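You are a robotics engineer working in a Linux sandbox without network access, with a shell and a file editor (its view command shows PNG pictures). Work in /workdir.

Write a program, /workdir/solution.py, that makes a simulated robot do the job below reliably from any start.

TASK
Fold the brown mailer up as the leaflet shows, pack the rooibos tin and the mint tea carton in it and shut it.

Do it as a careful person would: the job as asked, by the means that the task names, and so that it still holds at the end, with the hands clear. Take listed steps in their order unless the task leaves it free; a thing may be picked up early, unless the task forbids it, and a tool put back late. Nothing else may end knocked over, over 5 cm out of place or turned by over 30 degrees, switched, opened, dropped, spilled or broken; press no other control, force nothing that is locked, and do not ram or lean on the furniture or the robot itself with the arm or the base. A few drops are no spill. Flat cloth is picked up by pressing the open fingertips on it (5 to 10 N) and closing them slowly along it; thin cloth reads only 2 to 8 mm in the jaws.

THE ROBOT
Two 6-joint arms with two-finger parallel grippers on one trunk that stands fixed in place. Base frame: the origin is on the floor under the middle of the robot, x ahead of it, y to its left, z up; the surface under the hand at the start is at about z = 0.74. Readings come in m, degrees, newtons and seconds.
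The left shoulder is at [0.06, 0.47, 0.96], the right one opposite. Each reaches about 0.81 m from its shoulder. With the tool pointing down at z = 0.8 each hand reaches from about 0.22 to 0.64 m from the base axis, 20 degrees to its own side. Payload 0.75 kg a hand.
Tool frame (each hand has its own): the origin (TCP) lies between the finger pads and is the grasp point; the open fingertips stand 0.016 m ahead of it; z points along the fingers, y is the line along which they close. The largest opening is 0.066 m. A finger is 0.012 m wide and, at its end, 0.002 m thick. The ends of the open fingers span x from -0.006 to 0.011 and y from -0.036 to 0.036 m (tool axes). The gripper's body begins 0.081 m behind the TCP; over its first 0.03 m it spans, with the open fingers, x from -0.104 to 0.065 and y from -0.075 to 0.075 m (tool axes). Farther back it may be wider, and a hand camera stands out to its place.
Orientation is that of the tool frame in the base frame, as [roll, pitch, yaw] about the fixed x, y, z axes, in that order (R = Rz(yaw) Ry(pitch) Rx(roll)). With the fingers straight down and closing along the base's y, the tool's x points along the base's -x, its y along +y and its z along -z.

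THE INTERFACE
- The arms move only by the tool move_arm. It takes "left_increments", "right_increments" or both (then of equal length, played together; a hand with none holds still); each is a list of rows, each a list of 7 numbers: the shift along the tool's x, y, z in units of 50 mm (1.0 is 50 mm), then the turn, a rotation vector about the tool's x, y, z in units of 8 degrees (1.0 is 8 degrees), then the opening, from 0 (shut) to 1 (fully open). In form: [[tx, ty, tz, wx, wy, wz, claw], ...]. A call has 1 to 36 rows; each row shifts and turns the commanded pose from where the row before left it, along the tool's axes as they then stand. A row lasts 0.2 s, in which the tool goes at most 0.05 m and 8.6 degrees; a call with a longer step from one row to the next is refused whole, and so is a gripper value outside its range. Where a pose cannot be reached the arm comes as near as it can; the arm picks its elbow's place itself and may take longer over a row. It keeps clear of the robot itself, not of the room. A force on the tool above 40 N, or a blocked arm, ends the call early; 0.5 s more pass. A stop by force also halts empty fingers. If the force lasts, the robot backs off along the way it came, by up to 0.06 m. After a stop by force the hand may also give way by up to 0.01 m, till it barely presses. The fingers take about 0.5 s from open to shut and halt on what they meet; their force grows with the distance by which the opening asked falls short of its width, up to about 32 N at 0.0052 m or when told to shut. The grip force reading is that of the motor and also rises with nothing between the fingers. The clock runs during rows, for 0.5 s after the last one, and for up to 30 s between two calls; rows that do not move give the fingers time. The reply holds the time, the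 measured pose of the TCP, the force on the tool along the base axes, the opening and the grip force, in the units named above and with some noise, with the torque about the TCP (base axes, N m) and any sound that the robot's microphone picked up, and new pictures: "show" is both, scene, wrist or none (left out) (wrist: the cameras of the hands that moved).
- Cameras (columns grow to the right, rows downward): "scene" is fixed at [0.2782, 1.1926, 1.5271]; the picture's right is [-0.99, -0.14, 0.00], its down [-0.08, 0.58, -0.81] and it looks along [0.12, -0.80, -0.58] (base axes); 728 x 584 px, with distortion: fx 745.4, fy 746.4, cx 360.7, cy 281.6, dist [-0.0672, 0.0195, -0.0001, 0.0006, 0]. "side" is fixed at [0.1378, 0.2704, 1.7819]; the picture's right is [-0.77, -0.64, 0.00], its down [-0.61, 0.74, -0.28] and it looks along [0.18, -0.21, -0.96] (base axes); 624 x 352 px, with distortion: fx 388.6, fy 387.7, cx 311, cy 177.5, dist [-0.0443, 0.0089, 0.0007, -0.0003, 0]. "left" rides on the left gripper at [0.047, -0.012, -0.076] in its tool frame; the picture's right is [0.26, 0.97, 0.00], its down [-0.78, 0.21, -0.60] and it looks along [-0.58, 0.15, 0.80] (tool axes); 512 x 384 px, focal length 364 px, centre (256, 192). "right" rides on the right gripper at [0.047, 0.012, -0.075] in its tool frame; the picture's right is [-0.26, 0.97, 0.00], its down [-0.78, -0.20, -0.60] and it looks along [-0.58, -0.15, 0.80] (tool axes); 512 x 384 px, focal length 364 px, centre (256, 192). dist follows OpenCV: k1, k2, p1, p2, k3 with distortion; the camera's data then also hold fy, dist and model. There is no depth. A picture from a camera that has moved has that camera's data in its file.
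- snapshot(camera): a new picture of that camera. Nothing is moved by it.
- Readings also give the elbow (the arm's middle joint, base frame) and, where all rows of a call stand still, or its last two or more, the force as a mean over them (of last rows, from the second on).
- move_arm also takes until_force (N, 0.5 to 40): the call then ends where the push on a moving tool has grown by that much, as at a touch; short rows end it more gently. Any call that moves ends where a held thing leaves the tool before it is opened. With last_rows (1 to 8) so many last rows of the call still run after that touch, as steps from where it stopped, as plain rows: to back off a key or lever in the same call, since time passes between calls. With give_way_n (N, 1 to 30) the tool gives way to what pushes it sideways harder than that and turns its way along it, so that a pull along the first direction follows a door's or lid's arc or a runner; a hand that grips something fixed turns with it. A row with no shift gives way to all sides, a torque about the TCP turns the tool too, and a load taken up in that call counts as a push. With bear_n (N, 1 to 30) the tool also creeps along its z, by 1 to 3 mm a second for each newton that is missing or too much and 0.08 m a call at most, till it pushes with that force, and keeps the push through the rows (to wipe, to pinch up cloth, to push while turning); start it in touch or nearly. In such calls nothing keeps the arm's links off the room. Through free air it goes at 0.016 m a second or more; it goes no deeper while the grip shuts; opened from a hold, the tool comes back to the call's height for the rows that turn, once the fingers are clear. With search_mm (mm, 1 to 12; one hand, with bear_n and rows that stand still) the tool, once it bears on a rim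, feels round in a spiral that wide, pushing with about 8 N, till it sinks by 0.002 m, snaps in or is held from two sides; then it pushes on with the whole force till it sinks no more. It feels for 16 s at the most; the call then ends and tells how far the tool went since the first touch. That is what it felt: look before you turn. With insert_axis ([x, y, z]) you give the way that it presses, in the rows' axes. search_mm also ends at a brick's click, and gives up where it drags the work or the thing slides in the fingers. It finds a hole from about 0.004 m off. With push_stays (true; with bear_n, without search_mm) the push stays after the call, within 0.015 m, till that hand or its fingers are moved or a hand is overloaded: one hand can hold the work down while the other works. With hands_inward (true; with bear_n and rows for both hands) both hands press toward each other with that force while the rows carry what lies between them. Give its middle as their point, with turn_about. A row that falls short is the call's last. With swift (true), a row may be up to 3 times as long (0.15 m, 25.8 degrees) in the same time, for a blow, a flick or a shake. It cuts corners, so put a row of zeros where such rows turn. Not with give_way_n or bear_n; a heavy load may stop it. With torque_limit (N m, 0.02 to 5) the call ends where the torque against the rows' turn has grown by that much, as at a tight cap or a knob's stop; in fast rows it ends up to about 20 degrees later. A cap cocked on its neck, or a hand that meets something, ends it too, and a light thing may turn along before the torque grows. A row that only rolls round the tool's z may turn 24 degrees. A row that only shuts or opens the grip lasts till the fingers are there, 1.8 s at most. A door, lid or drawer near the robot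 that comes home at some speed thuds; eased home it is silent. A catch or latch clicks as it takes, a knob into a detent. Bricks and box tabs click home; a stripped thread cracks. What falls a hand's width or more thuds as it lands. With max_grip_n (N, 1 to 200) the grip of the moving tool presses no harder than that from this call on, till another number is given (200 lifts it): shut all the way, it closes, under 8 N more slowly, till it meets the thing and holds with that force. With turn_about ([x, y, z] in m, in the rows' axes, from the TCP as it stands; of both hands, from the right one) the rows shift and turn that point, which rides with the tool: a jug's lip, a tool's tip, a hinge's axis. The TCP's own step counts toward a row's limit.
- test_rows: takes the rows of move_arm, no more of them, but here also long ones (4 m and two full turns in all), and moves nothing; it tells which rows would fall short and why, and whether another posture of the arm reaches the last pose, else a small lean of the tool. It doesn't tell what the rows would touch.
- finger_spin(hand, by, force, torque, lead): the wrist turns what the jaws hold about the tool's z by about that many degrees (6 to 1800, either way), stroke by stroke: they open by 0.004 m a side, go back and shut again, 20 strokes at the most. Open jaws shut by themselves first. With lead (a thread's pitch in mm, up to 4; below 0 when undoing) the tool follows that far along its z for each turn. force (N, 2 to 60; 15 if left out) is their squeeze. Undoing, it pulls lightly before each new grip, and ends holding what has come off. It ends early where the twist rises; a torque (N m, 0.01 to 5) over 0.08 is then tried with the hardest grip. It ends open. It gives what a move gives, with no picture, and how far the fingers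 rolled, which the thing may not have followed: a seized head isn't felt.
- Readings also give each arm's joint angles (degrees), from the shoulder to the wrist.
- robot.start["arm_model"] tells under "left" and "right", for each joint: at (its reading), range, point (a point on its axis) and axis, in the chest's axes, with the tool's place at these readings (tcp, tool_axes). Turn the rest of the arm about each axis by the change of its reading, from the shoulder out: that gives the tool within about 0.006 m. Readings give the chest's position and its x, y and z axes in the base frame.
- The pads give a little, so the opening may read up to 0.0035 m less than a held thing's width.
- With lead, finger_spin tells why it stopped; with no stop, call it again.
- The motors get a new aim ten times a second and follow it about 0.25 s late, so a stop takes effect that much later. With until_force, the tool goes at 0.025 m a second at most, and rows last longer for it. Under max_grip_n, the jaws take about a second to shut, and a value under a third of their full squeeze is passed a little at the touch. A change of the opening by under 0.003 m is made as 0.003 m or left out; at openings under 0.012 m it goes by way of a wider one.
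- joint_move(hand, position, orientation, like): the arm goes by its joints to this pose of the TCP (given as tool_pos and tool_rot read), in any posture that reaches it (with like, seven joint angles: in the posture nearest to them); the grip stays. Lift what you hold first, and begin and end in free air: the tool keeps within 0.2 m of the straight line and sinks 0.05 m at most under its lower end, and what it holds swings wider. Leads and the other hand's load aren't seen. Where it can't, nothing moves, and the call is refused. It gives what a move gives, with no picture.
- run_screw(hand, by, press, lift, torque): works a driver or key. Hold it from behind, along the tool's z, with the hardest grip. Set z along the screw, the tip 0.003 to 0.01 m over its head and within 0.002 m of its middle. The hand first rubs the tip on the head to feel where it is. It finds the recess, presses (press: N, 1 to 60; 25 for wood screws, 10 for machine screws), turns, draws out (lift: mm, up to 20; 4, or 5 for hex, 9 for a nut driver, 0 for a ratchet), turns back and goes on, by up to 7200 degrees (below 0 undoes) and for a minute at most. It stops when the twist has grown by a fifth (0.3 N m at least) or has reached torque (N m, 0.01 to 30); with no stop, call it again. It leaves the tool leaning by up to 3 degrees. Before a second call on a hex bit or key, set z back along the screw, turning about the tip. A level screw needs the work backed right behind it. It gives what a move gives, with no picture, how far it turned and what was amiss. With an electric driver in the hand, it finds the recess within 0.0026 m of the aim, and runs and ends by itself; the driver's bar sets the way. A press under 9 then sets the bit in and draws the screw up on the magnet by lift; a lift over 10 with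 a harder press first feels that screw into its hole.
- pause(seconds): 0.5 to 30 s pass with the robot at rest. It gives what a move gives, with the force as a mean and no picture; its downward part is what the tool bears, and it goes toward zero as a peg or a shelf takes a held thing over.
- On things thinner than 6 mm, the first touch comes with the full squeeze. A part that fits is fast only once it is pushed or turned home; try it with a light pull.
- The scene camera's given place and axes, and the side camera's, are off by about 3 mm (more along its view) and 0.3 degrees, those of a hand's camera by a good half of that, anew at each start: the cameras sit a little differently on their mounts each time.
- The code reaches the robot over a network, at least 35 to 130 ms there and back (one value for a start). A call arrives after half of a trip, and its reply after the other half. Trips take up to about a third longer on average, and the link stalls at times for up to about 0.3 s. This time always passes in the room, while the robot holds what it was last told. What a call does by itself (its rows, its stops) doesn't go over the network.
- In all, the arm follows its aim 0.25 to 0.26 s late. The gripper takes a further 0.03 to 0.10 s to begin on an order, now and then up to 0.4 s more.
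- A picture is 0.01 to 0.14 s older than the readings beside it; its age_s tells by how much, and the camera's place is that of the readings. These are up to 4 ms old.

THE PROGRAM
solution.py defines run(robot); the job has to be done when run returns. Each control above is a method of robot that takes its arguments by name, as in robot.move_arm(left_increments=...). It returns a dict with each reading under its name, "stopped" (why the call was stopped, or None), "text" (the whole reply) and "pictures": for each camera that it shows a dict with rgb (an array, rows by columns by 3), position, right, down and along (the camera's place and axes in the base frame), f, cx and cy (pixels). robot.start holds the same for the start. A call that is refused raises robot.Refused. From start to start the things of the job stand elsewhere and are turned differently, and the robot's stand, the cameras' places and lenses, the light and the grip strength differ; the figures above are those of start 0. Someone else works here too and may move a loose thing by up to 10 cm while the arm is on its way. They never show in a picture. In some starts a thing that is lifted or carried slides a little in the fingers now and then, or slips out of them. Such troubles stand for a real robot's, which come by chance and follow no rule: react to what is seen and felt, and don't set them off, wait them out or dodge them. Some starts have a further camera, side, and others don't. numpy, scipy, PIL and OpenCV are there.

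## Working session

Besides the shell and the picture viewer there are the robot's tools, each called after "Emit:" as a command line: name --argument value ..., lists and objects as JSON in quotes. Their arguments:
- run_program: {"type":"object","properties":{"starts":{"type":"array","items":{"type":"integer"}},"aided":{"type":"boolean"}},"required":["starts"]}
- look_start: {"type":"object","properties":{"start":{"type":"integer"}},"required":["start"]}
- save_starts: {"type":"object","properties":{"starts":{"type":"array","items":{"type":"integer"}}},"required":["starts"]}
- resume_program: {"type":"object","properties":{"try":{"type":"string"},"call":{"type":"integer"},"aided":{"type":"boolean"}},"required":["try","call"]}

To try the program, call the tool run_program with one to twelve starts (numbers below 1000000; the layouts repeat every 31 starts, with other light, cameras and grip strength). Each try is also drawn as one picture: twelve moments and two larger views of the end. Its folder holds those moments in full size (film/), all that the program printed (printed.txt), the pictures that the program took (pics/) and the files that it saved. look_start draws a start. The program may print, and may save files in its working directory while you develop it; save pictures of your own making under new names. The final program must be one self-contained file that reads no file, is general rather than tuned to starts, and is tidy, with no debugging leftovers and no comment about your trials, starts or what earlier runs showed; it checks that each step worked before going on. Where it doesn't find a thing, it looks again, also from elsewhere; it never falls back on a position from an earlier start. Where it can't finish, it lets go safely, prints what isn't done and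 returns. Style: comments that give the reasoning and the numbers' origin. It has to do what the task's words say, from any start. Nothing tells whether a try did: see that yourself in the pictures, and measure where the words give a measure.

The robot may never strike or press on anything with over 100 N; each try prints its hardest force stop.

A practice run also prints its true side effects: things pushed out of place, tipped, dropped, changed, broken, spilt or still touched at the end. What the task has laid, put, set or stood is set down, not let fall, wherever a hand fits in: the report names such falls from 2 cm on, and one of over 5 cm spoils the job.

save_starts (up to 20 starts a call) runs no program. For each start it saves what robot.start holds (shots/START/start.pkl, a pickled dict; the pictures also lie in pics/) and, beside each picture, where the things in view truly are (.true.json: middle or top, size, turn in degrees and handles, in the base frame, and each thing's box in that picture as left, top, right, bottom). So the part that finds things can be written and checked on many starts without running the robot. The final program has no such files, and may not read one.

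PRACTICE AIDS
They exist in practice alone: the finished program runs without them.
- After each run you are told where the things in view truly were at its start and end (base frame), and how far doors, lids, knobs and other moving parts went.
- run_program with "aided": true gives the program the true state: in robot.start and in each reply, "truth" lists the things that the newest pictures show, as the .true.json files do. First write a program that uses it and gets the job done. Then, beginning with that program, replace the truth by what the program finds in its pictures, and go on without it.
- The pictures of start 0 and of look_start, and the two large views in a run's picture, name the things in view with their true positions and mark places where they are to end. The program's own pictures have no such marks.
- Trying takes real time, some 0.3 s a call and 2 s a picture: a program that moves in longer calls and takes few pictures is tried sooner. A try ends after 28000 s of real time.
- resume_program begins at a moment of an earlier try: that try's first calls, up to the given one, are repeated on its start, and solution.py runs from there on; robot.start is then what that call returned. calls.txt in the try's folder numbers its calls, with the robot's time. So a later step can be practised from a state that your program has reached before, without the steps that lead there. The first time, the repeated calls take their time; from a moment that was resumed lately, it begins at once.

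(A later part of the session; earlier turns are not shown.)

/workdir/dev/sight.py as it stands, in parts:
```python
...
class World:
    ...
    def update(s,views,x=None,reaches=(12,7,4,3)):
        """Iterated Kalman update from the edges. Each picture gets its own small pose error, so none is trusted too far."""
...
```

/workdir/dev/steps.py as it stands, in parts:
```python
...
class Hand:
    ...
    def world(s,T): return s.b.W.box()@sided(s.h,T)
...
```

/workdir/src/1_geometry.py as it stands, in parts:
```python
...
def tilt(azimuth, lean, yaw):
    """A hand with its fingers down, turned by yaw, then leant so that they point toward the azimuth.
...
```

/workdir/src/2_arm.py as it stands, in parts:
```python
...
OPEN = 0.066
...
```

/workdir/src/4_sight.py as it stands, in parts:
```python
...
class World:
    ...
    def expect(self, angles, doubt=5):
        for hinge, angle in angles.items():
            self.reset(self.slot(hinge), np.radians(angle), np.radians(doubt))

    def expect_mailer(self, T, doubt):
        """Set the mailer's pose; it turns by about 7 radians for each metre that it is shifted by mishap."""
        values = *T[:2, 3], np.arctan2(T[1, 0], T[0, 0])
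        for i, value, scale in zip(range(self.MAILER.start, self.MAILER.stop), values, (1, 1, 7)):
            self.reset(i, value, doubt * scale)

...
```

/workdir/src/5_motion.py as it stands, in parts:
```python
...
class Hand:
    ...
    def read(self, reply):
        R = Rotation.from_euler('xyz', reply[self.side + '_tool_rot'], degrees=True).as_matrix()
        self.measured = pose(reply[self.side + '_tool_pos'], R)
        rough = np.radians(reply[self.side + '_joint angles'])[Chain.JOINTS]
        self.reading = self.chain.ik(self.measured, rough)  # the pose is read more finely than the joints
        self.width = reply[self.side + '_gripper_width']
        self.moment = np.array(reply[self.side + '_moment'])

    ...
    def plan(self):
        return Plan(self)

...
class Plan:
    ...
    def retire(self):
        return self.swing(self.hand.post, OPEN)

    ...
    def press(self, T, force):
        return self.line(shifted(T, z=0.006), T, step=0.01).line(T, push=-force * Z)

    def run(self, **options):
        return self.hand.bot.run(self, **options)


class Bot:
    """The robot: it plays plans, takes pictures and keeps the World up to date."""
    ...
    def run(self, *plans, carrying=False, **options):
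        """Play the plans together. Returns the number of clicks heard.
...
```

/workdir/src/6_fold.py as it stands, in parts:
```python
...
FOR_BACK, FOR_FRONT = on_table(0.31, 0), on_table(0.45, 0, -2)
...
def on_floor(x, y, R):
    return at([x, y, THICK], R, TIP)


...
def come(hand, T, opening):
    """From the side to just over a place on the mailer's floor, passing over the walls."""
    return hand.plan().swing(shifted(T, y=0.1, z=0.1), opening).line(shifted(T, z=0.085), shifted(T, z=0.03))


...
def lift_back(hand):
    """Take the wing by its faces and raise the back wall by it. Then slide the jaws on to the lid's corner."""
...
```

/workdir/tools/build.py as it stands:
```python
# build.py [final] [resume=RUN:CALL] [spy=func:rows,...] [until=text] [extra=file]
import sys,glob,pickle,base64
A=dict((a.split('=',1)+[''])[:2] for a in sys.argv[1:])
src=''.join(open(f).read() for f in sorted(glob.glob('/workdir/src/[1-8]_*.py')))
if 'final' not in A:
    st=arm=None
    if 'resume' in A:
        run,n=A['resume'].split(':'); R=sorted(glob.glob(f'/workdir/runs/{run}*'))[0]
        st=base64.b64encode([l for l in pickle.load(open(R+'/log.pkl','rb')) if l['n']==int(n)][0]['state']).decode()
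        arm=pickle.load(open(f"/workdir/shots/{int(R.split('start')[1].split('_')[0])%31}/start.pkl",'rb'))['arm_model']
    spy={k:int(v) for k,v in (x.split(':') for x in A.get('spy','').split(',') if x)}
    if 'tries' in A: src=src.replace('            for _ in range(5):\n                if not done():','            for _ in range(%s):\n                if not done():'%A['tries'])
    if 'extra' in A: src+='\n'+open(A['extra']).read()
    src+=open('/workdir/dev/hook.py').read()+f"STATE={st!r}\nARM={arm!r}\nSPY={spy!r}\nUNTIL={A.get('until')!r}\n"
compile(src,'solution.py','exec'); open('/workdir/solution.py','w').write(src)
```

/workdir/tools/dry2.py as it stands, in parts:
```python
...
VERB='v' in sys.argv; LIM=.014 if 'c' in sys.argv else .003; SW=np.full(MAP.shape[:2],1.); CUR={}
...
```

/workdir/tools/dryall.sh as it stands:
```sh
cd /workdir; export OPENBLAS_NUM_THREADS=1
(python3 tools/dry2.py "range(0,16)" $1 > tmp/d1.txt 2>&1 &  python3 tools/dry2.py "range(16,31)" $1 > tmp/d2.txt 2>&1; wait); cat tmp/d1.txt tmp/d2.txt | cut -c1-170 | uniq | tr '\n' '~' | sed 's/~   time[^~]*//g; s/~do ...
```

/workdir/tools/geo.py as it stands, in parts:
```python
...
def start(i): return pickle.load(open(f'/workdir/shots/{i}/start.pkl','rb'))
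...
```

```bash
cd /workdir; python3 tools/dry2.py "[9]" v 2>&1 | grep -i "back" | cut -c1-190 | head -30; sh tools/dryall.sh r 2>&1 | grep -i "back\|trouble\|not done" | cut -c1-170 | head -20; cat > tmp/first.py <<'E'
import sys; sys.argv=['x']
exec(open('/workdir/tools/dry2.py').read()); VERB=True
CUR.update(time=0,pics=0)
for back,wing in ((0,20),(0,45),(12,26),(12,45),(25,20),(40,14),(40,45),(58,5)):
    class R: start=start(9); Refused=KeyError
    b=Bot(R); b.world.expect_mailer(FOR_BACK,.001); b.world.expect({'back':back,'left wing':wing}); b.left.plan().retire().run(); b.right.plan().retire().run(); print('==',back,wing)
    T=on_floor(-0.01,0,tilt(0,0,180)); come(b.right,T,OPEN).press(T,17).run()
    lift_back(b.left)
E
python3 tmp/first.py | grep "==\|lift_back" | cut -c1-150
```

```text
plate 41 table 143 j2     slide:78/back_wall:218 l 8 q 53 17 116 13 34 -40 |q5| 34 jump 12 room 47 clr 41 card 1000
plate 68 table 143 j2     slide:78/back_wall:218 r 8 q 47 21 109 18 41 -63 |q5| 38 jump 7 room 48 clr 41 card 1000
plate 27 table 73 j1     slide:81/back_wall:218 l 10 q 53 28 117 19 23 -47 |q5| 23 jump 2 room 42 clr 27 card 1000
plate 66 table 73 j1     slide:81/back_wall:218 r 10 q 47 31 110 23 31 -69 |q5| 31 jump 1 room 39 clr 27 card 1000
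plate 35 table 73 j1     drag:50/slide:82/back_wall:218 l 8 q 48 26 112 19 33 -59 |q5| 24 jump 4 room 40 clr 35 card 1000
plate 50 table 73 j1     drag:50/slide:82/back_wall:218 r 8 q 50 25 114 18 31 -54 |q5| 27 jump 3 room 39 clr 35 card 1000
plate 63 table 111 j2     watch:287/slide:83/back_wall:218 l 8 q 28 3 133 37 38 -90 |q5| 33 jump 7 room 45 clr 55 card 1000
plate 55 table 111 j2     watch:287/slide:83/back_wall:218 r 8 q 28 3 133 37 38 -90 |q5| 32 jump 9 room 45 clr 55 card 1000
plate 74 table 109 j1     lift_wing:175/back_wall:220 l 17 q 37 51 62 7 63 34 |q5| 39 jump 8 room 19 clr 39 card 1000
plate 81 table 110 j1     lift_wing:175/back_wall:220 r 29 q 45 47 68 7 46 130 |q5| 38 jump 8 room 23 clr 39 card 1000
plate 199 table 60 j1     lift_wing:177/back_wall:220 r 10 q 45 52 69 8 40 129 |q5| 40 jump 1 room 18 clr 41 card 1000
plate 218 table 134 j1     lift_wing:179/back_wall:220 l 4 q 35 34 81 8 61 32 |q5| 61 jump 5 room 25 clr 57 card 1000
plate 179 table 60 j1     lift_wing:179/back_wall:220 r 7 q 45 40 78 8 42 130 |q5| 40 jump 4 room 18 clr 57 card 1000
plate 67 table 159 j1     watch:287/back_wall:221 l 19 q 28 3 133 37 38 -90 |q5| 38 jump 8 room 37 clr 67 card 1000
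plate 67 table 120 j1     watch:287/back_wall:221 r 30 q 28 3 133 37 38 -90 |q5| 38 jump 8 room 30 clr 67 card 1000
plate 19 table 89 j1     back_wall:225 r 32 q 63 50 71 0 60 -117 |q5| 39 jump 6 room 20 clr 19 card 98
plate 67 table 13 j5     lift_back:197/back_wall:227 l 70 q 29 45 95 76 41 147 |q5| 38 jump 8 room 21 clr 13 card -6
plate 115 table 14 j1     lift_back:204/back_wall:227 l 36 q 31 36 113 100 55 41 |q5| 42 jump 6 room 25 clr 14 card -4
plate 118 table 25 j1     back_wall:232 l 3 q 31 35 115 102 54 38 |q5| 54 jump 1 room 35 clr 25 card 54
plate 19 table 89 j1     back_wall:233 r 32 q 28 3 133 37 38 -90 |q5| 38 jump 7 room 20 clr 19 card 98
plate 31 table 16 j3     back_wall:240 l 123 q 22 25 125 95 58 33 |q5| 47 jump 9 room 30 clr 16 card 48
plate 68 table 143 j2     slide:78/back_wall:218 l 8 q 48 18 114 4 30 -25 |q5| 30 jump 16 room 48 clr 68 card 1000
== 0 20
plate 67 table 13 j5     lift_back:197 l 70 q 29 45 95 76 41 147 |q5| 38 jump 8 room 21 clr 13 card -5
plate 115 table 14 j1     lift_back:204 l 36 q 31 36 113 100 55 41 |q5| 42 jump 6 room 25 clr 14 card 2
== 0 45
plate 67 table 13 j5     lift_back:197 l 70 q 29 45 95 76 41 147 |q5| 38 jump 8 room 21 clr 13 card -1
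plate 115 table 14 j1     lift_back:204 l 36 q 31 36 113 100 55 41 |q5| 42 jump 6 room 25 clr 14 card -5
== 12 26
plate 67 table 17 j1     lift_back:197 l 60 q 28 43 99 83 43 131 |q5| 38 jump 6 room 27 clr 17 card -6
plate 115 table 16 j1     lift_back:204 l 32 q 31 36 113 100 55 41 |q5| 44 jump 6 room 27 clr 16 card -4
== 12 45
plate 67 table 17 j5     lift_back:197 l 60 q 28 43 99 83 43 131 |q5| 37 jump 6 room 26 clr 17 card -4
plate 115 table 16 j1     lift_back:204 l 32 q 31 36 113 100 55 41 |q5| 44 jump 6 room 27 clr 16 card -5
== 25 20
plate 67 table 19 j1     lift_back:197 l 60 q 26 42 101 87 49 115 |q5| 38 jump 6 room 28 clr 19 card -6
plate 115 table 16 j1     lift_back:204 l 27 q 31 36 113 100 55 41 |q5| 51 jump 6 room 27 clr 16 card -5
== 40 14
plate 67 table 24 j1     lift_back:197 l 56 q 25 43 100 87 57 97 |q5| 38 jump 6 room 27 clr 24 card -3
plate 115 table 16 j1     lift_back:204 l 22 q 31 36 113 100 55 41 |q5| 54 jump 6 room 27 clr 16 card -8
== 40 45
plate 67 table 24 j1     lift_back:197 l 61 q 25 43 100 87 57 97 |q5| 28 jump 11 room 27 clr 23 card -7
plate 115 table 16 j1     lift_back:204 l 22 q 31 36 113 100 55 41 |q5| 54 jump 6 room 27 clr 16 card -6
== 58 5
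plate 67 table 20 j1     lift_back:197 l 53 q 24 43 102 87 63 75 |q5| 38 jump 5 room 27 clr 20 card -0
plate 115 table 16 j1     lift_back:204 l 16 q 31 36 113 100 55 41 |q5| 54 jump 6 room 28 clr 16 card -8
```

```bash
cd /workdir; grep -l "not got hold of the lid" runs/08[6-9]*/out.txt runs/09*/out.txt; python3 tools/build.py "until=lift the front" && echo built
```

```text
runs/088_start105/out.txt
runs/091_start117/out.txt
runs/093_start133/out.txt
built
```

Emit:
run_program --starts '[133,122,105,110,132,128]' --aided true

```text
start 133: the program ran to its end; ended at 203 s after 94 calls; force stops 0; side effects: none; picture: runs/095_start133/film.png
truly, at the start (base frame, m): brown mailer middle [0.299, -0.001, 0.741], turned -82.0 degrees; rooibos tin middle [0.412, 0.345, 0.749], turned 14.0 degrees; brown mailer inside top [0.303, -0.001, 0.743], turned -82.0 degrees; mint tea carton middle [0.445, -0.3, 0.749], turned 177.0 degrees; brown mailer right inner wall middle [0.326, -0.199, 0.741], turned to 0.0 degrees (shut 90.0, open 0.0); brown mailer right wall top middle [0.321, -0.165, 0.741], turned to 0.0 degrees (shut 90.0, open 0.0); brown mailer right outer wall middle [0.316, -0.13, 0.741], turned to -0.0 degrees (shut 90.0, open 0.0); brown mailer right back ear middle [0.401, -0.109, 0.741], turned to 0.0 degrees (shut 90.0, open 0.0); brown mailer left outer wall middle [0.282, 0.127, 0.741], turned to -0.0 degrees (shut 90.0, open 0.0); brown mailer left wall top middle [0.277, 0.162, 0.741], turned to 0.0 degrees (shut 90.0, open 0.0); brown mailer left back ear middle [0.369, 0.129, 0.741], turned to 0.0 degrees (shut 90.0, open 0.0); brown mailer left inner wall middle [0.272, 0.196, 0.741], turned to 0.0 degrees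 (shut 90.0, open 0.0); brown mailer left front ear middle [0.197, 0.106, 0.741], turned to -0.0 degrees (shut 90.0, open 0.0); brown mailer right lid wing middle [0.487, -0.087, 0.741], turned to 0.0 degrees (shut 90.0, open 0.0); brown mailer right front ear middle [0.229, -0.132, 0.741], turned to -0.0 degrees (shut 90.0, open 0.0); brown mailer left lid wing middle [0.458, 0.131, 0.741], turned to 0.0 degrees (shut 90.0, open 0.0)
truly, at the end (base frame, m): brown mailer middle [0.311, -0.009, 0.741], turned -94.0 degrees; rooibos tin middle [0.457, 0.35, 0.749], turned 180.0 degrees; brown mailer inside top [0.315, -0.01, 0.743], turned -94.0 degrees; mint tea carton middle [0.455, -0.33, 0.749], turned 0.0 degrees; brown mailer right inner wall middle [0.296, -0.208, 0.742], turned to -0.1 degrees (shut 90.0, open 0.0); brown mailer left inner wall middle [0.327, 0.189, 0.743], turned to -0.0 degrees (shut 90.0, open 0.0); brown mailer right lid wing middle [0.363, -0.124, 0.86], turned to 0.3 degrees (shut 90.0, open 0.0); brown mailer right wall top middle [0.298, -0.174, 0.742], turned to 0.2 degrees (shut 90.0, open 0.0); brown mailer left wall top middle [0.324, 0.155, 0.742], turned to 0.5 degrees (shut 90.0, open 0.0); brown mailer right back ear middle [0.366, -0.133, 0.771], turned to -15.2 degrees (shut 90.0, open 0.0); brown mailer right outer wall middle [0.301, -0.139, 0.742], turned to 0.2 degrees (shut 90.0, open 0.0); brown mailer left lid wing middle [0.379, 0.096, 0.86], turned to 3.0 degrees (shut 90.0, open 0.0); brown mailer left outer wall middle [0.321, 0.12, 0.742], turned to 0.4 degrees (shut 90.0, open 0.0); brown mailer left back ear middle [0.384, 0.104, 0.771], turned to -15.1 degrees (shut 90.0, open 0.0); brown mailer left front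 ear middle [0.234, 0.117, 0.742], turned to 0.6 degrees (shut 90.0, open 0.0); brown mailer right front ear middle [0.215, -0.122, 0.742], turned to 0.0 degrees (shut 90.0, open 0.0)
truly, parts that move: brown mailer right inner wall turns from 90 (shut) to 0 (open) degrees: 0 at the start, -0.1 to 0 on the way, -0.1 at the end; brown mailer right wall top turns from 90 (shut) to 0 (open) degrees: 0 at the start, 0 to 0.3 on the way, 0.2 at the end; brown mailer right outer wall turns from 90 (shut) to 0 (open) degrees: -0 at the start, -0 to 0.2 on the way, 0.2 at the end; brown mailer right back ear turns from 90 (shut) to 0 (open) degrees: 0 at the start, -15.2 to 0.1 on the way, -15.2 at the end; brown mailer left outer wall turns from 90 (shut) to 0 (open) degrees: -0 at the start, -0.1 to 0.4 on the way, 0.4 at the end; brown mailer left wall top turns from 90 (shut) to 0 (open) degrees: 0 at the start, 0 to 0.6 on the way, 0.5 at the end; brown mailer left back ear turns from 90 (shut) to 0 (open) degrees: 0 at the start, -28.7 to 0.1 on the way, -15.1 at the end; brown mailer left inner wall turns from 90 (shut) to 0 (open) degrees: 0 at the start, 0 to 0 on the way, -0 at the end

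start 122: the program ran to its end; ended at 195 s after 94 calls; force stops 0; side effects: none; picture: runs/095_start122/film.png
truly, at the start (base frame, m): brown mailer middle [0.305, 0.089, 0.741], turned -114.0 degrees; rooibos tin middle [0.305, 0.388, 0.749], turned 151.0 degrees; brown mailer inside top [0.308, 0.087, 0.743], turned -114.0 degrees; mint tea carton middle [0.328, -0.229, 0.749], turned -1.0 degrees; brown mailer left inner wall middle [0.386, 0.271, 0.741], turned to 0.0 degrees (shut 90.0, open 0.0); brown mailer left wall top middle [0.372, 0.239, 0.741], turned to 0.0 degrees (shut 90.0, open 0.0); brown mailer left outer wall middle [0.357, 0.208, 0.741], turned to -0.0 degrees (shut 90.0, open 0.0); brown mailer left front ear middle [0.274, 0.234, 0.741], turned to -0.0 degrees (shut 90.0, open 0.0); brown mailer left back ear middle [0.433, 0.163, 0.741], turned to 0.0 degrees (shut 90.0, open 0.0); brown mailer right back ear middle [0.335, -0.056, 0.741], turned to 0.0 degrees (shut 90.0, open 0.0); brown mailer right outer wall middle [0.252, -0.03, 0.741], turned to -0.0 degrees (shut 90.0, open 0.0); brown mailer right wall top middle [0.238, -0.062, 0.741], turned to 0.0 degrees (shut 90.0, open 0.0); brown mailer right inner wall middle [0.224, -0.093, 0.741], turned to 0.0 degrees (shut 90.0, open 0.0); brown mailer right lid wing middle [0.42, -0.083, 0.741], turned to 0.0 degrees (shut 90.0, open 0.0); brown mailer left lid wing middle [0.509, 0.119, 0.741], turned to 0.0 degrees (shut 90.0, open 0.0); brown mailer right front ear middle [0.177, 0.014, 0.741], turned to -0.0 degrees (shut 90.0, open 0.0)
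truly, at the end (base frame, m): brown mailer middle [0.312, -0.005, 0.741], turned -93.0 degrees; rooibos tin middle [0.306, 0.403, 0.749], turned -180.0 degrees; brown mailer inside top [0.316, -0.005, 0.743], turned -93.0 degrees; mint tea carton middle [0.266, -0.286, 0.749], turned 1.0 degrees; brown mailer right inner wall middle [0.301, -0.204, 0.742], turned to -0.1 degrees (shut 90.0, open 0.0); brown mailer left inner wall middle [0.324, 0.194, 0.743], turned to -0.0 degrees (shut 90.0, open 0.0); brown mailer right lid wing middle [0.368, -0.119, 0.86], turned to 0.3 degrees (shut 90.0, open 0.0); brown mailer right wall top middle [0.303, -0.17, 0.742], turned to 0.3 degrees (shut 90.0, open 0.0); brown mailer left wall top middle [0.322, 0.16, 0.742], turned to 0.5 degrees (shut 90.0, open 0.0); brown mailer right back ear middle [0.369, -0.128, 0.771], turned to -13.4 degrees (shut 90.0, open 0.0); brown mailer right outer wall middle [0.305, -0.135, 0.742], turned to 0.1 degrees (shut 90.0, open 0.0); brown mailer left lid wing middle [0.379, 0.102, 0.86], turned to 3.2 degrees (shut 90.0, open 0.0); brown mailer left outer wall middle [0.32, 0.125, 0.742], turned to 0.4 degrees (shut 90.0, open 0.0); brown mailer left back ear middle [0.382, 0.111, 0.771], turned to -13.4 degrees (shut 90.0, open 0.0); brown mailer left front ear middle [0.233, 0.12, 0.742], turned to 0.7 degrees (shut 90.0, open 0.0); brown mailer right front ear middle [0.219, -0.12, 0.742], turned to 0.0 degrees (shut 90.0, open 0.0)
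truly, parts that move: brown mailer left inner wall turns from 90 (shut) to 0 (open) degrees: 0 at the start, 0 to 0 on the way, -0 at the end; brown mailer left wall top turns from 90 (shut) to 0 (open) degrees: 0 at the start, 0 to 0.5 on the way, 0.5 at the end; brown mailer left outer wall turns from 90 (shut) to 0 (open) degrees: -0 at the start, -0.1 to 0.4 on the way, 0.4 at the end; brown mailer left front ear turns from 90 (shut) to 0 (open) degrees: -0 at the start, -0 to 0.7 on the way, 0.7 at the end; brown mailer left back ear turns from 90 (shut) to 0 (open) degrees: 0 at the start, -27.7 to 0.1 on the way, -13.4 at the end; brown mailer right back ear turns from 90 (shut) to 0 (open) degrees: 0 at the start, -13.4 to 0.1 on the way, -13.4 at the end; brown mailer right outer wall turns from 90 (shut) to 0 (open) degrees: -0 at the start, -0 to 0.1 on the way, 0.1 at the end; brown mailer right wall top turns from 90 (shut) to 0 (open) degrees: 0 at the start, 0 to 0.3 on the way, 0.3 at the end

start 105: the program ran to its end; ended at 198 s after 87 calls; force stops 0; side effects: none; picture: runs/095_start105/film.png
truly, at the start (base frame, m): brown mailer middle [0.324, -0.135, 0.741], turned -124.0 degrees; rooibos tin middle [0.475, 0.134, 0.749], turned 116.0 degrees; brown mailer inside top [0.327, -0.137, 0.743], turned -124.0 degrees; mint tea carton middle [0.32, -0.421, 0.749], turned -47.0 degrees; brown mailer right lid wing middle [0.407, -0.324, 0.741], turned to 0.0 degrees (shut 90.0, open 0.0); brown mailer right back ear middle [0.329, -0.283, 0.741], turned to 0.0 degrees (shut 90.0, open 0.0); brown mailer left front ear middle [0.319, 0.013, 0.741], turned to -0.0 degrees (shut 90.0, open 0.0); brown mailer left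 wall top middle [0.416, 0.002, 0.741], turned to 0.0 degrees (shut 90.0, open 0.0); brown mailer left outer wall middle [0.396, -0.027, 0.741], turned to -0.0 degrees (shut 90.0, open 0.0); brown mailer left inner wall middle [0.435, 0.03, 0.741], turned to 0.0 degrees (shut 90.0, open 0.0); brown mailer right wall top middle [0.232, -0.272, 0.741], turned to 0.0 degrees (shut 90.0, open 0.0); brown mailer right inner wall middle [0.213, -0.3, 0.741], turned to 0.0 degrees (shut 90.0, open 0.0); brown mailer right outer wall middle [0.251, -0.243, 0.741], turned to -0.0 degrees (shut 90.0, open 0.0); brown mailer lid middle [0.468, -0.232, 0.741], turned to -0.0 degrees (shut 90.0, open 0.0); brown mailer back wall middle [0.397, -0.184, 0.741], turned to -0.0 degrees (shut 90.0, open 0.0); brown mailer front wall middle [0.251, -0.086, 0.741], turned to 0.0 degrees (shut 90.0, open 0.0)
truly, at the end (base frame, m): brown mailer middle [0.311, -0.005, 0.742], turned -92.0 degrees; rooibos tin middle [0.471, 0.321, 0.749], turned 0.0 degrees; brown mailer inside top [0.315, -0.005, 0.743], turned -92.0 degrees; mint tea carton middle [0.32, -0.421, 0.749], turned -47.0 degrees; brown mailer right inner wall middle [0.305, -0.204, 0.742], turned to 0.0 degrees (shut 90.0, open 0.0); brown mailer left inner wall middle [0.318, 0.194, 0.743], turned to -0.0 degrees (shut 90.0, open 0.0); brown mailer right wall top middle [0.306, -0.17, 0.742], turned to 0.5 degrees (shut 90.0, open 0.0); brown mailer right lid wing middle [0.37, -0.117, 0.86], turned to 0.3 degrees (shut 90.0, open 0.0); brown mailer left wall top middle [0.317, 0.16, 0.742], turned to 0.6 degrees (shut 90.0, open 0.0); brown mailer left lid wing middle [0.376, 0.103, 0.86], turned to 1.7 degrees (shut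 90.0, open 0.0); brown mailer right back ear middle [0.371, -0.126, 0.771], turned to -13.4 degrees (shut 90.0, open 0.0); brown mailer right outer wall middle [0.307, -0.135, 0.742], turned to -0.1 degrees (shut 90.0, open 0.0); brown mailer left outer wall middle [0.316, 0.125, 0.742], turned to 0.6 degrees (shut 90.0, open 0.0); brown mailer left back ear middle [0.379, 0.112, 0.771], turned to -13.4 degrees (shut 90.0, open 0.0); brown mailer left front ear middle [0.229, 0.118, 0.742], turned to 1.3 degrees (shut 90.0, open 0.0); brown mailer right front ear middle [0.221, -0.122, 0.742], turned to 0.0 degrees (shut 90.0, open 0.0)
truly, parts that move: brown mailer right lid wing turns from 90 (shut) to 0 (open) degrees: 0 at the start, 0 to 0.3 on the way, 0.3 at the end; brown mailer right back ear turns from 90 (shut) to 0 (open) degrees: 0 at the start, -13.4 to 0.1 on the way, -13.4 at the end; brown mailer left front ear turns from 90 (shut) to 0 (open) degrees: -0 at the start, -0 to 1.3 on the way, 1.3 at the end; brown mailer left wall top turns from 90 (shut) to 0 (open) degrees: 0 at the start, 0 to 0.7 on the way, 0.6 at the end; brown mailer left outer wall turns from 90 (shut) to 0 (open) degrees: -0 at the start, -0.1 to 0.6 on the way, 0.6 at the end; brown mailer left inner wall turns from 90 (shut) to 0 (open) degrees: 0 at the start, 0 to 0 on the way, -0 at the end; brown mailer right wall top turns from 90 (shut) to 0 (open) degrees: 0 at the start, 0 to 0.6 on the way, 0.5 at the end; brown mailer right inner wall turns from 90 (shut) to 0 (open) degrees: 0 at the start, 0 to 0 on the way, 0 at the end

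start 110: the program ran to its end; ended at 209 s after 104 calls; force stops 0; side effects: none; picture: runs/095_start110/film.png
truly, at the start (base frame, m): brown mailer middle [0.361, -0.008, 0.741], turned -57.0 degrees; rooibos tin middle [0.352, 0.271, 0.749], turned 124.0 degrees; brown mailer inside top [0.364, -0.006, 0.743], turned -57.0 degrees; mint tea carton middle [0.422, -0.299, 0.749], turned -146.0 degrees; brown mailer left lid wing middle [0.448, 0.179, 0.741], turned to 0.0 degrees (shut 90.0, open 0.0); brown mailer left back ear middle [0.369, 0.14, 0.741], turned to 0.0 degrees (shut 90.0, open 0.0); brown mailer right front ear middle [0.352, -0.156, 0.741], turned to -0.0 degrees (shut 90.0, open 0.0); brown mailer right wall top middle [0.45, -0.147, 0.741], turned to 0.0 degrees (shut 90.0, open 0.0); brown mailer left wall top middle [0.271, 0.131, 0.741], turned to 0.0 degrees (shut 90.0, open 0.0); brown mailer left outer wall middle [0.29, 0.102, 0.741], turned to -0.0 degrees (shut 90.0, open 0.0); brown mailer right outer wall middle [0.431, -0.117, 0.741], turned to -0.0 degrees (shut 90.0, open 0.0); brown mailer right inner wall middle [0.468, -0.175, 0.741], turned to 0.0 degrees (shut 90.0, open 0.0); brown mailer lid middle [0.507, 0.086, 0.741], turned to -0.0 degrees (shut 90.0, open 0.0); brown mailer left inner wall middle [0.253, 0.16, 0.741], turned to 0.0 degrees (shut 90.0, open 0.0); brown mailer back wall middle [0.435, 0.04, 0.741], turned to -0.0 degrees (shut 90.0, open 0.0); brown mailer tuck flap middle [0.577, 0.131, 0.741], turned to -0.0 degrees (shut 90.0, open 0.0)
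truly, at the end (base frame, m): brown mailer middle [0.313, -0.01, 0.741], turned -92.0 degrees; rooibos tin middle [0.266, 0.296, 0.749], turned -180.0 degrees; brown mailer inside top [0.317, -0.01, 0.743], turned -92.0 degrees; mint tea carton middle [0.462, -0.326, 0.749], turned 180.0 degrees; brown mailer right inner wall middle [0.305, -0.209, 0.742], turned to -0.0 degrees (shut 90.0, open 0.0); brown mailer left inner wall middle [0.32, 0.189, 0.743], turned to -0.0 degrees (shut 90.0, open 0.0); brown mailer right wall top middle [0.306, -0.175, 0.742], turned to 0.3 degrees (shut 90.0, open 0.0); brown mailer right lid wing middle [0.37, -0.123, 0.86], turned to 0.3 degrees (shut 90.0, open 0.0); brown mailer left wall top middle [0.319, 0.155, 0.742], turned to 0.4 degrees (shut 90.0, open 0.0); brown mailer right back ear middle [0.372, -0.131, 0.771], turned to -15.0 degrees (shut 90.0, open 0.0); brown mailer right outer wall middle [0.308, -0.14, 0.742], turned to 0.1 degrees (shut 90.0, open 0.0); brown mailer left lid wing middle [0.377, 0.098, 0.86], turned to 2.2 degrees (shut 90.0, open 0.0); brown mailer left outer wall middle [0.318, 0.12, 0.742], turned to 0.6 degrees (shut 90.0, open 0.0); brown mailer left back ear middle [0.381, 0.107, 0.771], turned to -15.0 degrees (shut 90.0, open 0.0); brown mailer right front ear middle [0.222, -0.127, 0.742], turned to 0.1 degrees (shut 90.0, open 0.0); brown mailer left front ear middle [0.231, 0.113, 0.742], turned to 0.6 degrees (shut 90.0, open 0.0)
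truly, parts that move: brown mailer left lid wing turns from 90 (shut) to 0 (open) degrees: 0 at the start, -19.3 to 42.1 on the way, 2.2 at the end; brown mailer left back ear turns from 90 (shut) to 0 (open) degrees: 0 at the start, -28.5 to 0.1 on the way, -15 at the end; brown mailer right front ear turns from 90 (shut) to 0 (open) degrees: -0 at the start, -0 to 0.1 on the way, 0.1 at the end; brown mailer right wall top turns from 90 (shut) to 0 (open) degrees: 0 at the start, 0 to 0.4 on the way, 0.3 at the end; brown mailer left wall top turns from 90 (shut) to 0 (open) degrees: 0 at the start, 0 to 0.5 on the way, 0.4 at the end; brown mailer left outer wall turns from 90 (shut) to 0 (open) degrees: -0 at the start, -0 to 0.6 on the way, 0.6 at the end; brown mailer right outer wall turns from 90 (shut) to 0 (open) degrees: -0 at the start, -0 to 0.2 on the way, 0.1 at the end; brown mailer right inner wall turns from 90 (shut) to 0 (open) degrees: 0 at the start, 0 to 0 on the way, -0 at the end

start 132: the program ran to its end; ended at 190 s after 87 calls; force stops 0; side effects: none; picture: runs/095_start132/film.png
truly, at the start (base frame, m): brown mailer middle [0.336, -0.042, 0.741], turned -116.0 degrees; rooibos tin middle [0.239, 0.307, 0.749], turned 78.0 degrees; brown mailer inside top [0.339, -0.044, 0.743], turned -116.0 degrees; mint tea carton middle [0.342, -0.293, 0.749], turned 42.0 degrees; brown mailer left inner wall middle [0.424, 0.136, 0.741], turned to 0.0 degrees (shut 90.0, open 0.0); brown mailer left wall top middle [0.409, 0.106, 0.741], turned to 0.0 degrees (shut 90.0, open 0.0); brown mailer left outer wall middle [0.393, 0.074, 0.741], turned to -0.0 degrees (shut 90.0, open 0.0); brown mailer left front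 ear middle [0.311, 0.104, 0.741], turned to -0.0 degrees (shut 90.0, open 0.0); brown mailer right back ear middle [0.36, -0.188, 0.741], turned to 0.0 degrees (shut 90.0, open 0.0); brown mailer right lid wing middle [0.444, -0.219, 0.741], turned to 0.0 degrees (shut 90.0, open 0.0); brown mailer left back ear middle [0.467, 0.027, 0.741], turned to 0.0 degrees (shut 90.0, open 0.0); brown mailer right outer wall middle [0.278, -0.159, 0.741], turned to -0.0 degrees (shut 90.0, open 0.0); brown mailer right wall top middle [0.263, -0.19, 0.741], turned to 0.0 degrees (shut 90.0, open 0.0); brown mailer right inner wall middle [0.248, -0.221, 0.741], turned to 0.0 degrees (shut 90.0, open 0.0); brown mailer back wall middle [0.415, -0.081, 0.741], turned to -0.0 degrees (shut 90.0, open 0.0); brown mailer lid middle [0.492, -0.12, 0.741], turned to -0.0 degrees (shut 90.0, open 0.0)
truly, at the end (base frame, m): brown mailer middle [0.312, 0.001, 0.742], turned -92.0 degrees; rooibos tin middle [0.239, 0.307, 0.749], turned 78.0 degrees; brown mailer inside top [0.316, 0.001, 0.743], turned -92.0 degrees; mint tea carton middle [0.264, -0.32, 0.749], turned 0.0 degrees; brown mailer right inner wall middle [0.305, -0.198, 0.742], turned to -0.0 degrees (shut 90.0, open 0.0); brown mailer left inner wall middle [0.319, 0.2, 0.743], turned to -0.0 degrees (shut 90.0, open 0.0); brown mailer right wall top middle [0.306, -0.164, 0.742], turned to 0.5 degrees (shut 90.0, open 0.0); brown mailer left wall top middle [0.318, 0.166, 0.742], turned to 0.4 degrees (shut 90.0, open 0.0); brown mailer right lid wing middle [0.369, -0.112, 0.86], turned to 0.2 degrees (shut 90.0, open 0.0); brown mailer left lid wing middle [0.376, 0.109, 0.86], turned to 2.7 degrees (shut 90.0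, open 0.0); brown mailer right back ear middle [0.371, -0.121, 0.771], turned to -14.5 degrees (shut 90.0, open 0.0); brown mailer right outer wall middle [0.307, -0.129, 0.742], turned to -0.1 degrees (shut 90.0, open 0.0); brown mailer left outer wall middle [0.317, 0.131, 0.742], turned to 0.6 degrees (shut 90.0, open 0.0); brown mailer left back ear middle [0.38, 0.118, 0.771], turned to -14.5 degrees (shut 90.0, open 0.0); brown mailer left front ear middle [0.23, 0.124, 0.742], turned to 0.8 degrees (shut 90.0, open 0.0); brown mailer right front ear middle [0.221, -0.116, 0.742], turned to 0.1 degrees (shut 90.0, open 0.0)
truly, parts that move: brown mailer left inner wall turns from 90 (shut) to 0 (open) degrees: 0 at the start, 0 to 0 on the way, -0 at the end; brown mailer left wall top turns from 90 (shut) to 0 (open) degrees: 0 at the start, 0 to 0.4 on the way, 0.4 at the end; brown mailer left outer wall turns from 90 (shut) to 0 (open) degrees: -0 at the start, -0 to 0.6 on the way, 0.6 at the end; brown mailer left front ear turns from 90 (shut) to 0 (open) degrees: -0 at the start, -0 to 0.8 on the way, 0.8 at the end; brown mailer right back ear turns from 90 (shut) to 0 (open) degrees: 0 at the start, -14.5 to 0.1 on the way, -14.5 at the end; brown mailer right lid wing turns from 90 (shut) to 0 (open) degrees: 0 at the start, 0 to 0.3 on the way, 0.2 at the end; brown mailer left back ear turns from 90 (shut) to 0 (open) degrees: 0 at the start, -28.2 to 0.1 on the way, -14.5 at the end; brown mailer right outer wall turns from 90 (shut) to 0 (open) degrees: -0 at the start, -0.1 to 0.1 on the way, -0.1 at the end

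start 128: the program ran to its end; ended at 209 s after 95 calls; force stops 0; side effects: none; picture: runs/095_start128/film.png
truly, at the start (base frame, m): brown mailer middle [0.312, -0.03, 0.741], turned -113.0 degrees; rooibos tin middle [0.482, 0.321, 0.749], turned -158.0 degrees; brown mailer inside top [0.316, -0.032, 0.743], turned -113.0 degrees; mint tea carton middle [0.253, -0.307, 0.749], turned -173.0 degrees; brown mailer right back ear middle [0.344, -0.174, 0.741], turned to 0.0 degrees (shut 90.0, open 0.0); brown mailer right lid wing middle [0.429, -0.2, 0.741], turned to 0.0 degrees (shut 90.0, open 0.0); brown mailer left outer wall middle [0.364, 0.089, 0.741], turned to -0.0 degrees (shut 90.0, open 0.0); brown mailer left wall top middle [0.377, 0.121, 0.741], turned to 0.0 degrees (shut 90.0, open 0.0); brown mailer left front ear middle [0.28, 0.114, 0.741], turned to -0.0 degrees (shut 90.0, open 0.0); brown mailer left inner wall middle [0.391, 0.153, 0.741], turned to 0.0 degrees (shut 90.0, open 0.0); brown mailer right outer wall middle [0.261, -0.149, 0.741], turned to -0.0 degrees (shut 90.0, open 0.0); brown mailer right wall top middle [0.247, -0.181, 0.741], turned to 0.0 degrees (shut 90.0, open 0.0); brown mailer back wall middle [0.393, -0.065, 0.741], turned to -0.0 degrees (shut 90.0, open 0.0); brown mailer left back ear middle [0.439, 0.046, 0.741], turned to 0.0 degrees (shut 90.0, open 0.0); brown mailer lid middle [0.473, -0.099, 0.741], turned to -0.0 degrees (shut 90.0, open 0.0); brown mailer right inner wall middle [0.234, -0.213, 0.741], turned to 0.0 degrees (shut 90.0, open 0.0)
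truly, at the end (base frame, m): brown mailer middle [0.31, -0.012, 0.741], turned -95.0 degrees; rooibos tin middle [0.483, 0.32, 0.749], turned 0.0 degrees; brown mailer inside top [0.314, -0.013, 0.743], turned -95.0 degrees; mint tea carton middle [0.253, -0.307, 0.749], turned -173.0 degrees; brown mailer right inner wall middle [0.295, -0.211, 0.742], turned to -0.1 degrees (shut 90.0, open 0.0); brown mailer right lid wing middle [0.364, -0.127, 0.86], turned to 0.2 degrees (shut 90.0, open 0.0); brown mailer left inner wall middle [0.326, 0.186, 0.743], turned to 0.2 degrees (shut 90.0, open 0.0); brown mailer right wall top middle [0.297, -0.177, 0.742], turned to 0.3 degrees (shut 90.0, open 0.0); brown mailer right back ear middle [0.364, -0.136, 0.771], turned to -13.3 degrees (shut 90.0, open 0.0); brown mailer left wall top middle [0.323, 0.152, 0.742], turned to 0.4 degrees (shut 90.0, open 0.0); brown mailer right outer wall middle [0.3, -0.142, 0.742], turned to 0.1 degrees (shut 90.0, open 0.0); brown mailer left lid wing middle [0.38, 0.093, 0.86], turned to 2.4 degrees (shut 90.0, open 0.0); brown mailer left outer wall middle [0.32, 0.117, 0.742], turned to 0.5 degrees (shut 90.0, open 0.0); brown mailer left back ear middle [0.383, 0.102, 0.771], turned to -13.3 degrees (shut 90.0, open 0.0); brown mailer right front ear middle [0.214, -0.125, 0.742], turned to 0.0 degrees (shut 90.0, open 0.0); brown mailer left front ear middle [0.233, 0.114, 0.742], turned to 1.3 degrees (shut 90.0, open 0.0)
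truly, parts that move: brown mailer right back ear turns from 90 (shut) to 0 (open) degrees: 0 at the start, -13.3 to 0.1 on the way, -13.3 at the end; brown mailer right lid wing turns from 90 (shut) to 0 (open) degrees: 0 at the start, 0 to 0.3 on the way, 0.2 at the end; brown mailer left outer wall turns from 90 (shut) to 0 (open) degrees: -0 at the start, -0.1 to 0.5 on the way, 0.5 at the end; brown mailer left wall top turns from 90 (shut) to 0 (open) degrees: 0 at the start, 0 to 0.5 on the way, 0.4 at the end; brown mailer left front ear turns from 90 (shut) to 0 (open) degrees: -0 at the start, -0 to 1.3 on the way, 1.3 at the end; brown mailer left inner wall turns from 90 (shut) to 0 (open) degrees: 0 at the start, 0 to 0.2 on the way, 0.2 at the end; brown mailer right outer wall turns from 90 (shut) to 0 (open) degrees: -0 at the start, -0 to 0.1 on the way, 0.1 at the end; brown mailer right wall top turns from 90 (shut) to 0 (open) degrees: 0 at the start, 0 to 0.5 on the way, 0.3 at the end
```

```bash
cd /workdir; for R in runs/095*; do echo $R; grep -A9 -m1 "lift_back" $R/out.txt | grep -v "^#[0-9]* back_wall r" | cut -c1-140; done
```

```text
runs/095_start105
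#75 lift_back<back_wall l 109 193 122 w65.9
#76 lift_back<back_wall l 138 106 24 w2.1 | Lwing=42 back=3
#77 lift_back<back_wall l 62 96 89 w2.3 | Lwing=1 back=86
#78 back_wall l 60 95 89 w2.3
#80 back_wall l -14 98 53 w4.9 | box(308 0 -4) Lwing=-16 Lbear=-22 lid=4 back=146
#81 back_wall l -15 98 51 w5.1 | Lbear=-27
#82 back_wall l -2 99 64 w3.0 | Lwing=-7 Lbear=-13 lid=-6 back=138
#83 back_wall l 56 167 124 w40.3 | box(311 -5 -2) Lwing=2 Rbear=-13 lid=-1
#84 watch l -6 250 121 w65.9 r 7 250 118 w65.7
runs/095_start110
#92 lift_back<back_wall l 110 191 123 w65.9
#93 lift_back<back_wall l 140 105 23 e 1 -4 2 w1.9 | Lwing=42 back=3
#94 lift_back<back_wall l 71 103 88 w1.9 | Lwing=-1 back=79 lid=5
#95 back_wall l 70 103 89 e 7 8 -1 w1.9 | lid=7
#97 back_wall l -17 93 54 w1.9 | box(309 -11 -1) Lwing=-19 Lbear=-24 lid=2 back=147
#98 back_wall l -18 93 53 w2.2 | Lbear=-28
#99 back_wall l -1 95 65 w1.9 | box(317 -9 0) Lwing=-10 Lbear=-15 lid=-7 back=138
#100 back_wall l 56 166 122 w39.7 | box(313 -10 -2) Lwing=2 Rbear=-15 lid=-1
#101 watch l -1 250 119 w65.9 r 1 250 117 e 1 0 -3 w65.9
runs/095_start122
#82 lift_back<back_wall l 109 192 123 w65.9
#83 lift_back<back_wall l 139 105 23 e -0 -3 2 w1.9 | box(314 2 0) Lwing=42 back=4
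#84 lift_back<back_wall l 68 101 87 w2.2 | Lwing=1 back=81 lid=3
#85 back_wall l 67 101 88 e 4 6 -2 w2.2 | lid=5
#87 back_wall l -15 96 53 w2.4 | box(311 -4 -2) Lwing=-20 Lbear=-22 lid=2 back=146
#88 back_wall l -16 96 52 w2.4 | Lbear=-28
#89 back_wall l -2 96 66 w2.2 | box(313 -5 -2) Lwing=-9 Lbear=-13 lid=-4 back=135
#90 back_wall l 57 167 123 w40.2 | Lwing=3 Rbear=-13 lid=-1
#91 watch l -2 249 119 w65.9 r 2 249 119 w65.9
runs/095_start128
#83 lift_back<back_wall l 110 191 124 w66.0
#84 lift_back<back_wall l 140 107 25 e 0 -2 3 w1.9 | Lwing=42 back=4
#85 lift_back<back_wall l 69 102 88 w2.2 | Lwing=1 back=81 lid=3
#86 back_wall l 67 102 89 e 4 7 -1 w2.2
#88 back_wall l -17 96 55 w2.0 | box(306 -7 -3) Lwing=-19 Lbear=-21 lid=2 back=146
#89 back_wall l -18 96 54 w2.2 | Lbear=-27
#90 back_wall l -1 97 66 w2.0 | box(313 -6 -3) Lwing=-9 Lbear=-13 lid=-5 back=136
#91 back_wall l 56 167 124 w39.8 | box(310 -12 -5) Lwing=2 Rbear=-13 lid=-1
#92 watch l -8 250 121 w65.9 r 11 249 119 w66.0
runs/095_start132
#75 lift_back<back_wall l 108 192 122 w65.9
#76 lift_back<back_wall l 140 106 23 w2.2 | Lwing=42 back=3
#77 lift_back<back_wall l 63 94 90 w2.2 | Lwing=2 back=86
#78 back_wall l 61 94 90 w2.2
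#80 back_wall l -14 96 51 w5.2 | box(309 2 -4) Lwing=-18 Lbear=-24 lid=6 back=147
#81 back_wall l -15 96 50 w5.6 | Lbear=-28
#82 back_wall l -1 96 63 w3.3 | box(311 3 -5) Lwing=-5 Lbear=-15 lid=-5 back=139
#83 back_wall l 57 165 122 w39.6 | box(312 1 -2) Lwing=3 lid=-1 Rbear=-14
#84 watch l -6 250 120 w65.5 r 6 249 119 w65.9
runs/095_start133
#82 lift_back<back_wall l 109 192 124 w65.9
#83 lift_back<back_wall l 138 104 24 e -1 -4 2 w1.9 | Lwing=43 back=3
#84 lift_back<back_wall l 69 102 89 w2.1 | Lwing=0 back=80 lid=4
#85 back_wall l 68 102 89 e 6 7 -0 w2.1 | lid=6
#87 back_wall l -17 92 56 w2.1 | box(307 -9 -3) Lwing=-20 Lbear=-24 lid=1 back=147
#88 back_wall l -18 92 55 w2.1 | Lbear=-29
#89 back_wall l -2 95 66 w2.1 | box(314 -7 -2) Lwing=-10 Lbear=-15 lid=-7 back=139
#90 back_wall l 56 165 122 w39.9 | box(311 -9 -4) Lwing=3 Rbear=-15 lid=-1
#91 watch l -7 248 120 w65.9 r 9 249 119 w65.9
```

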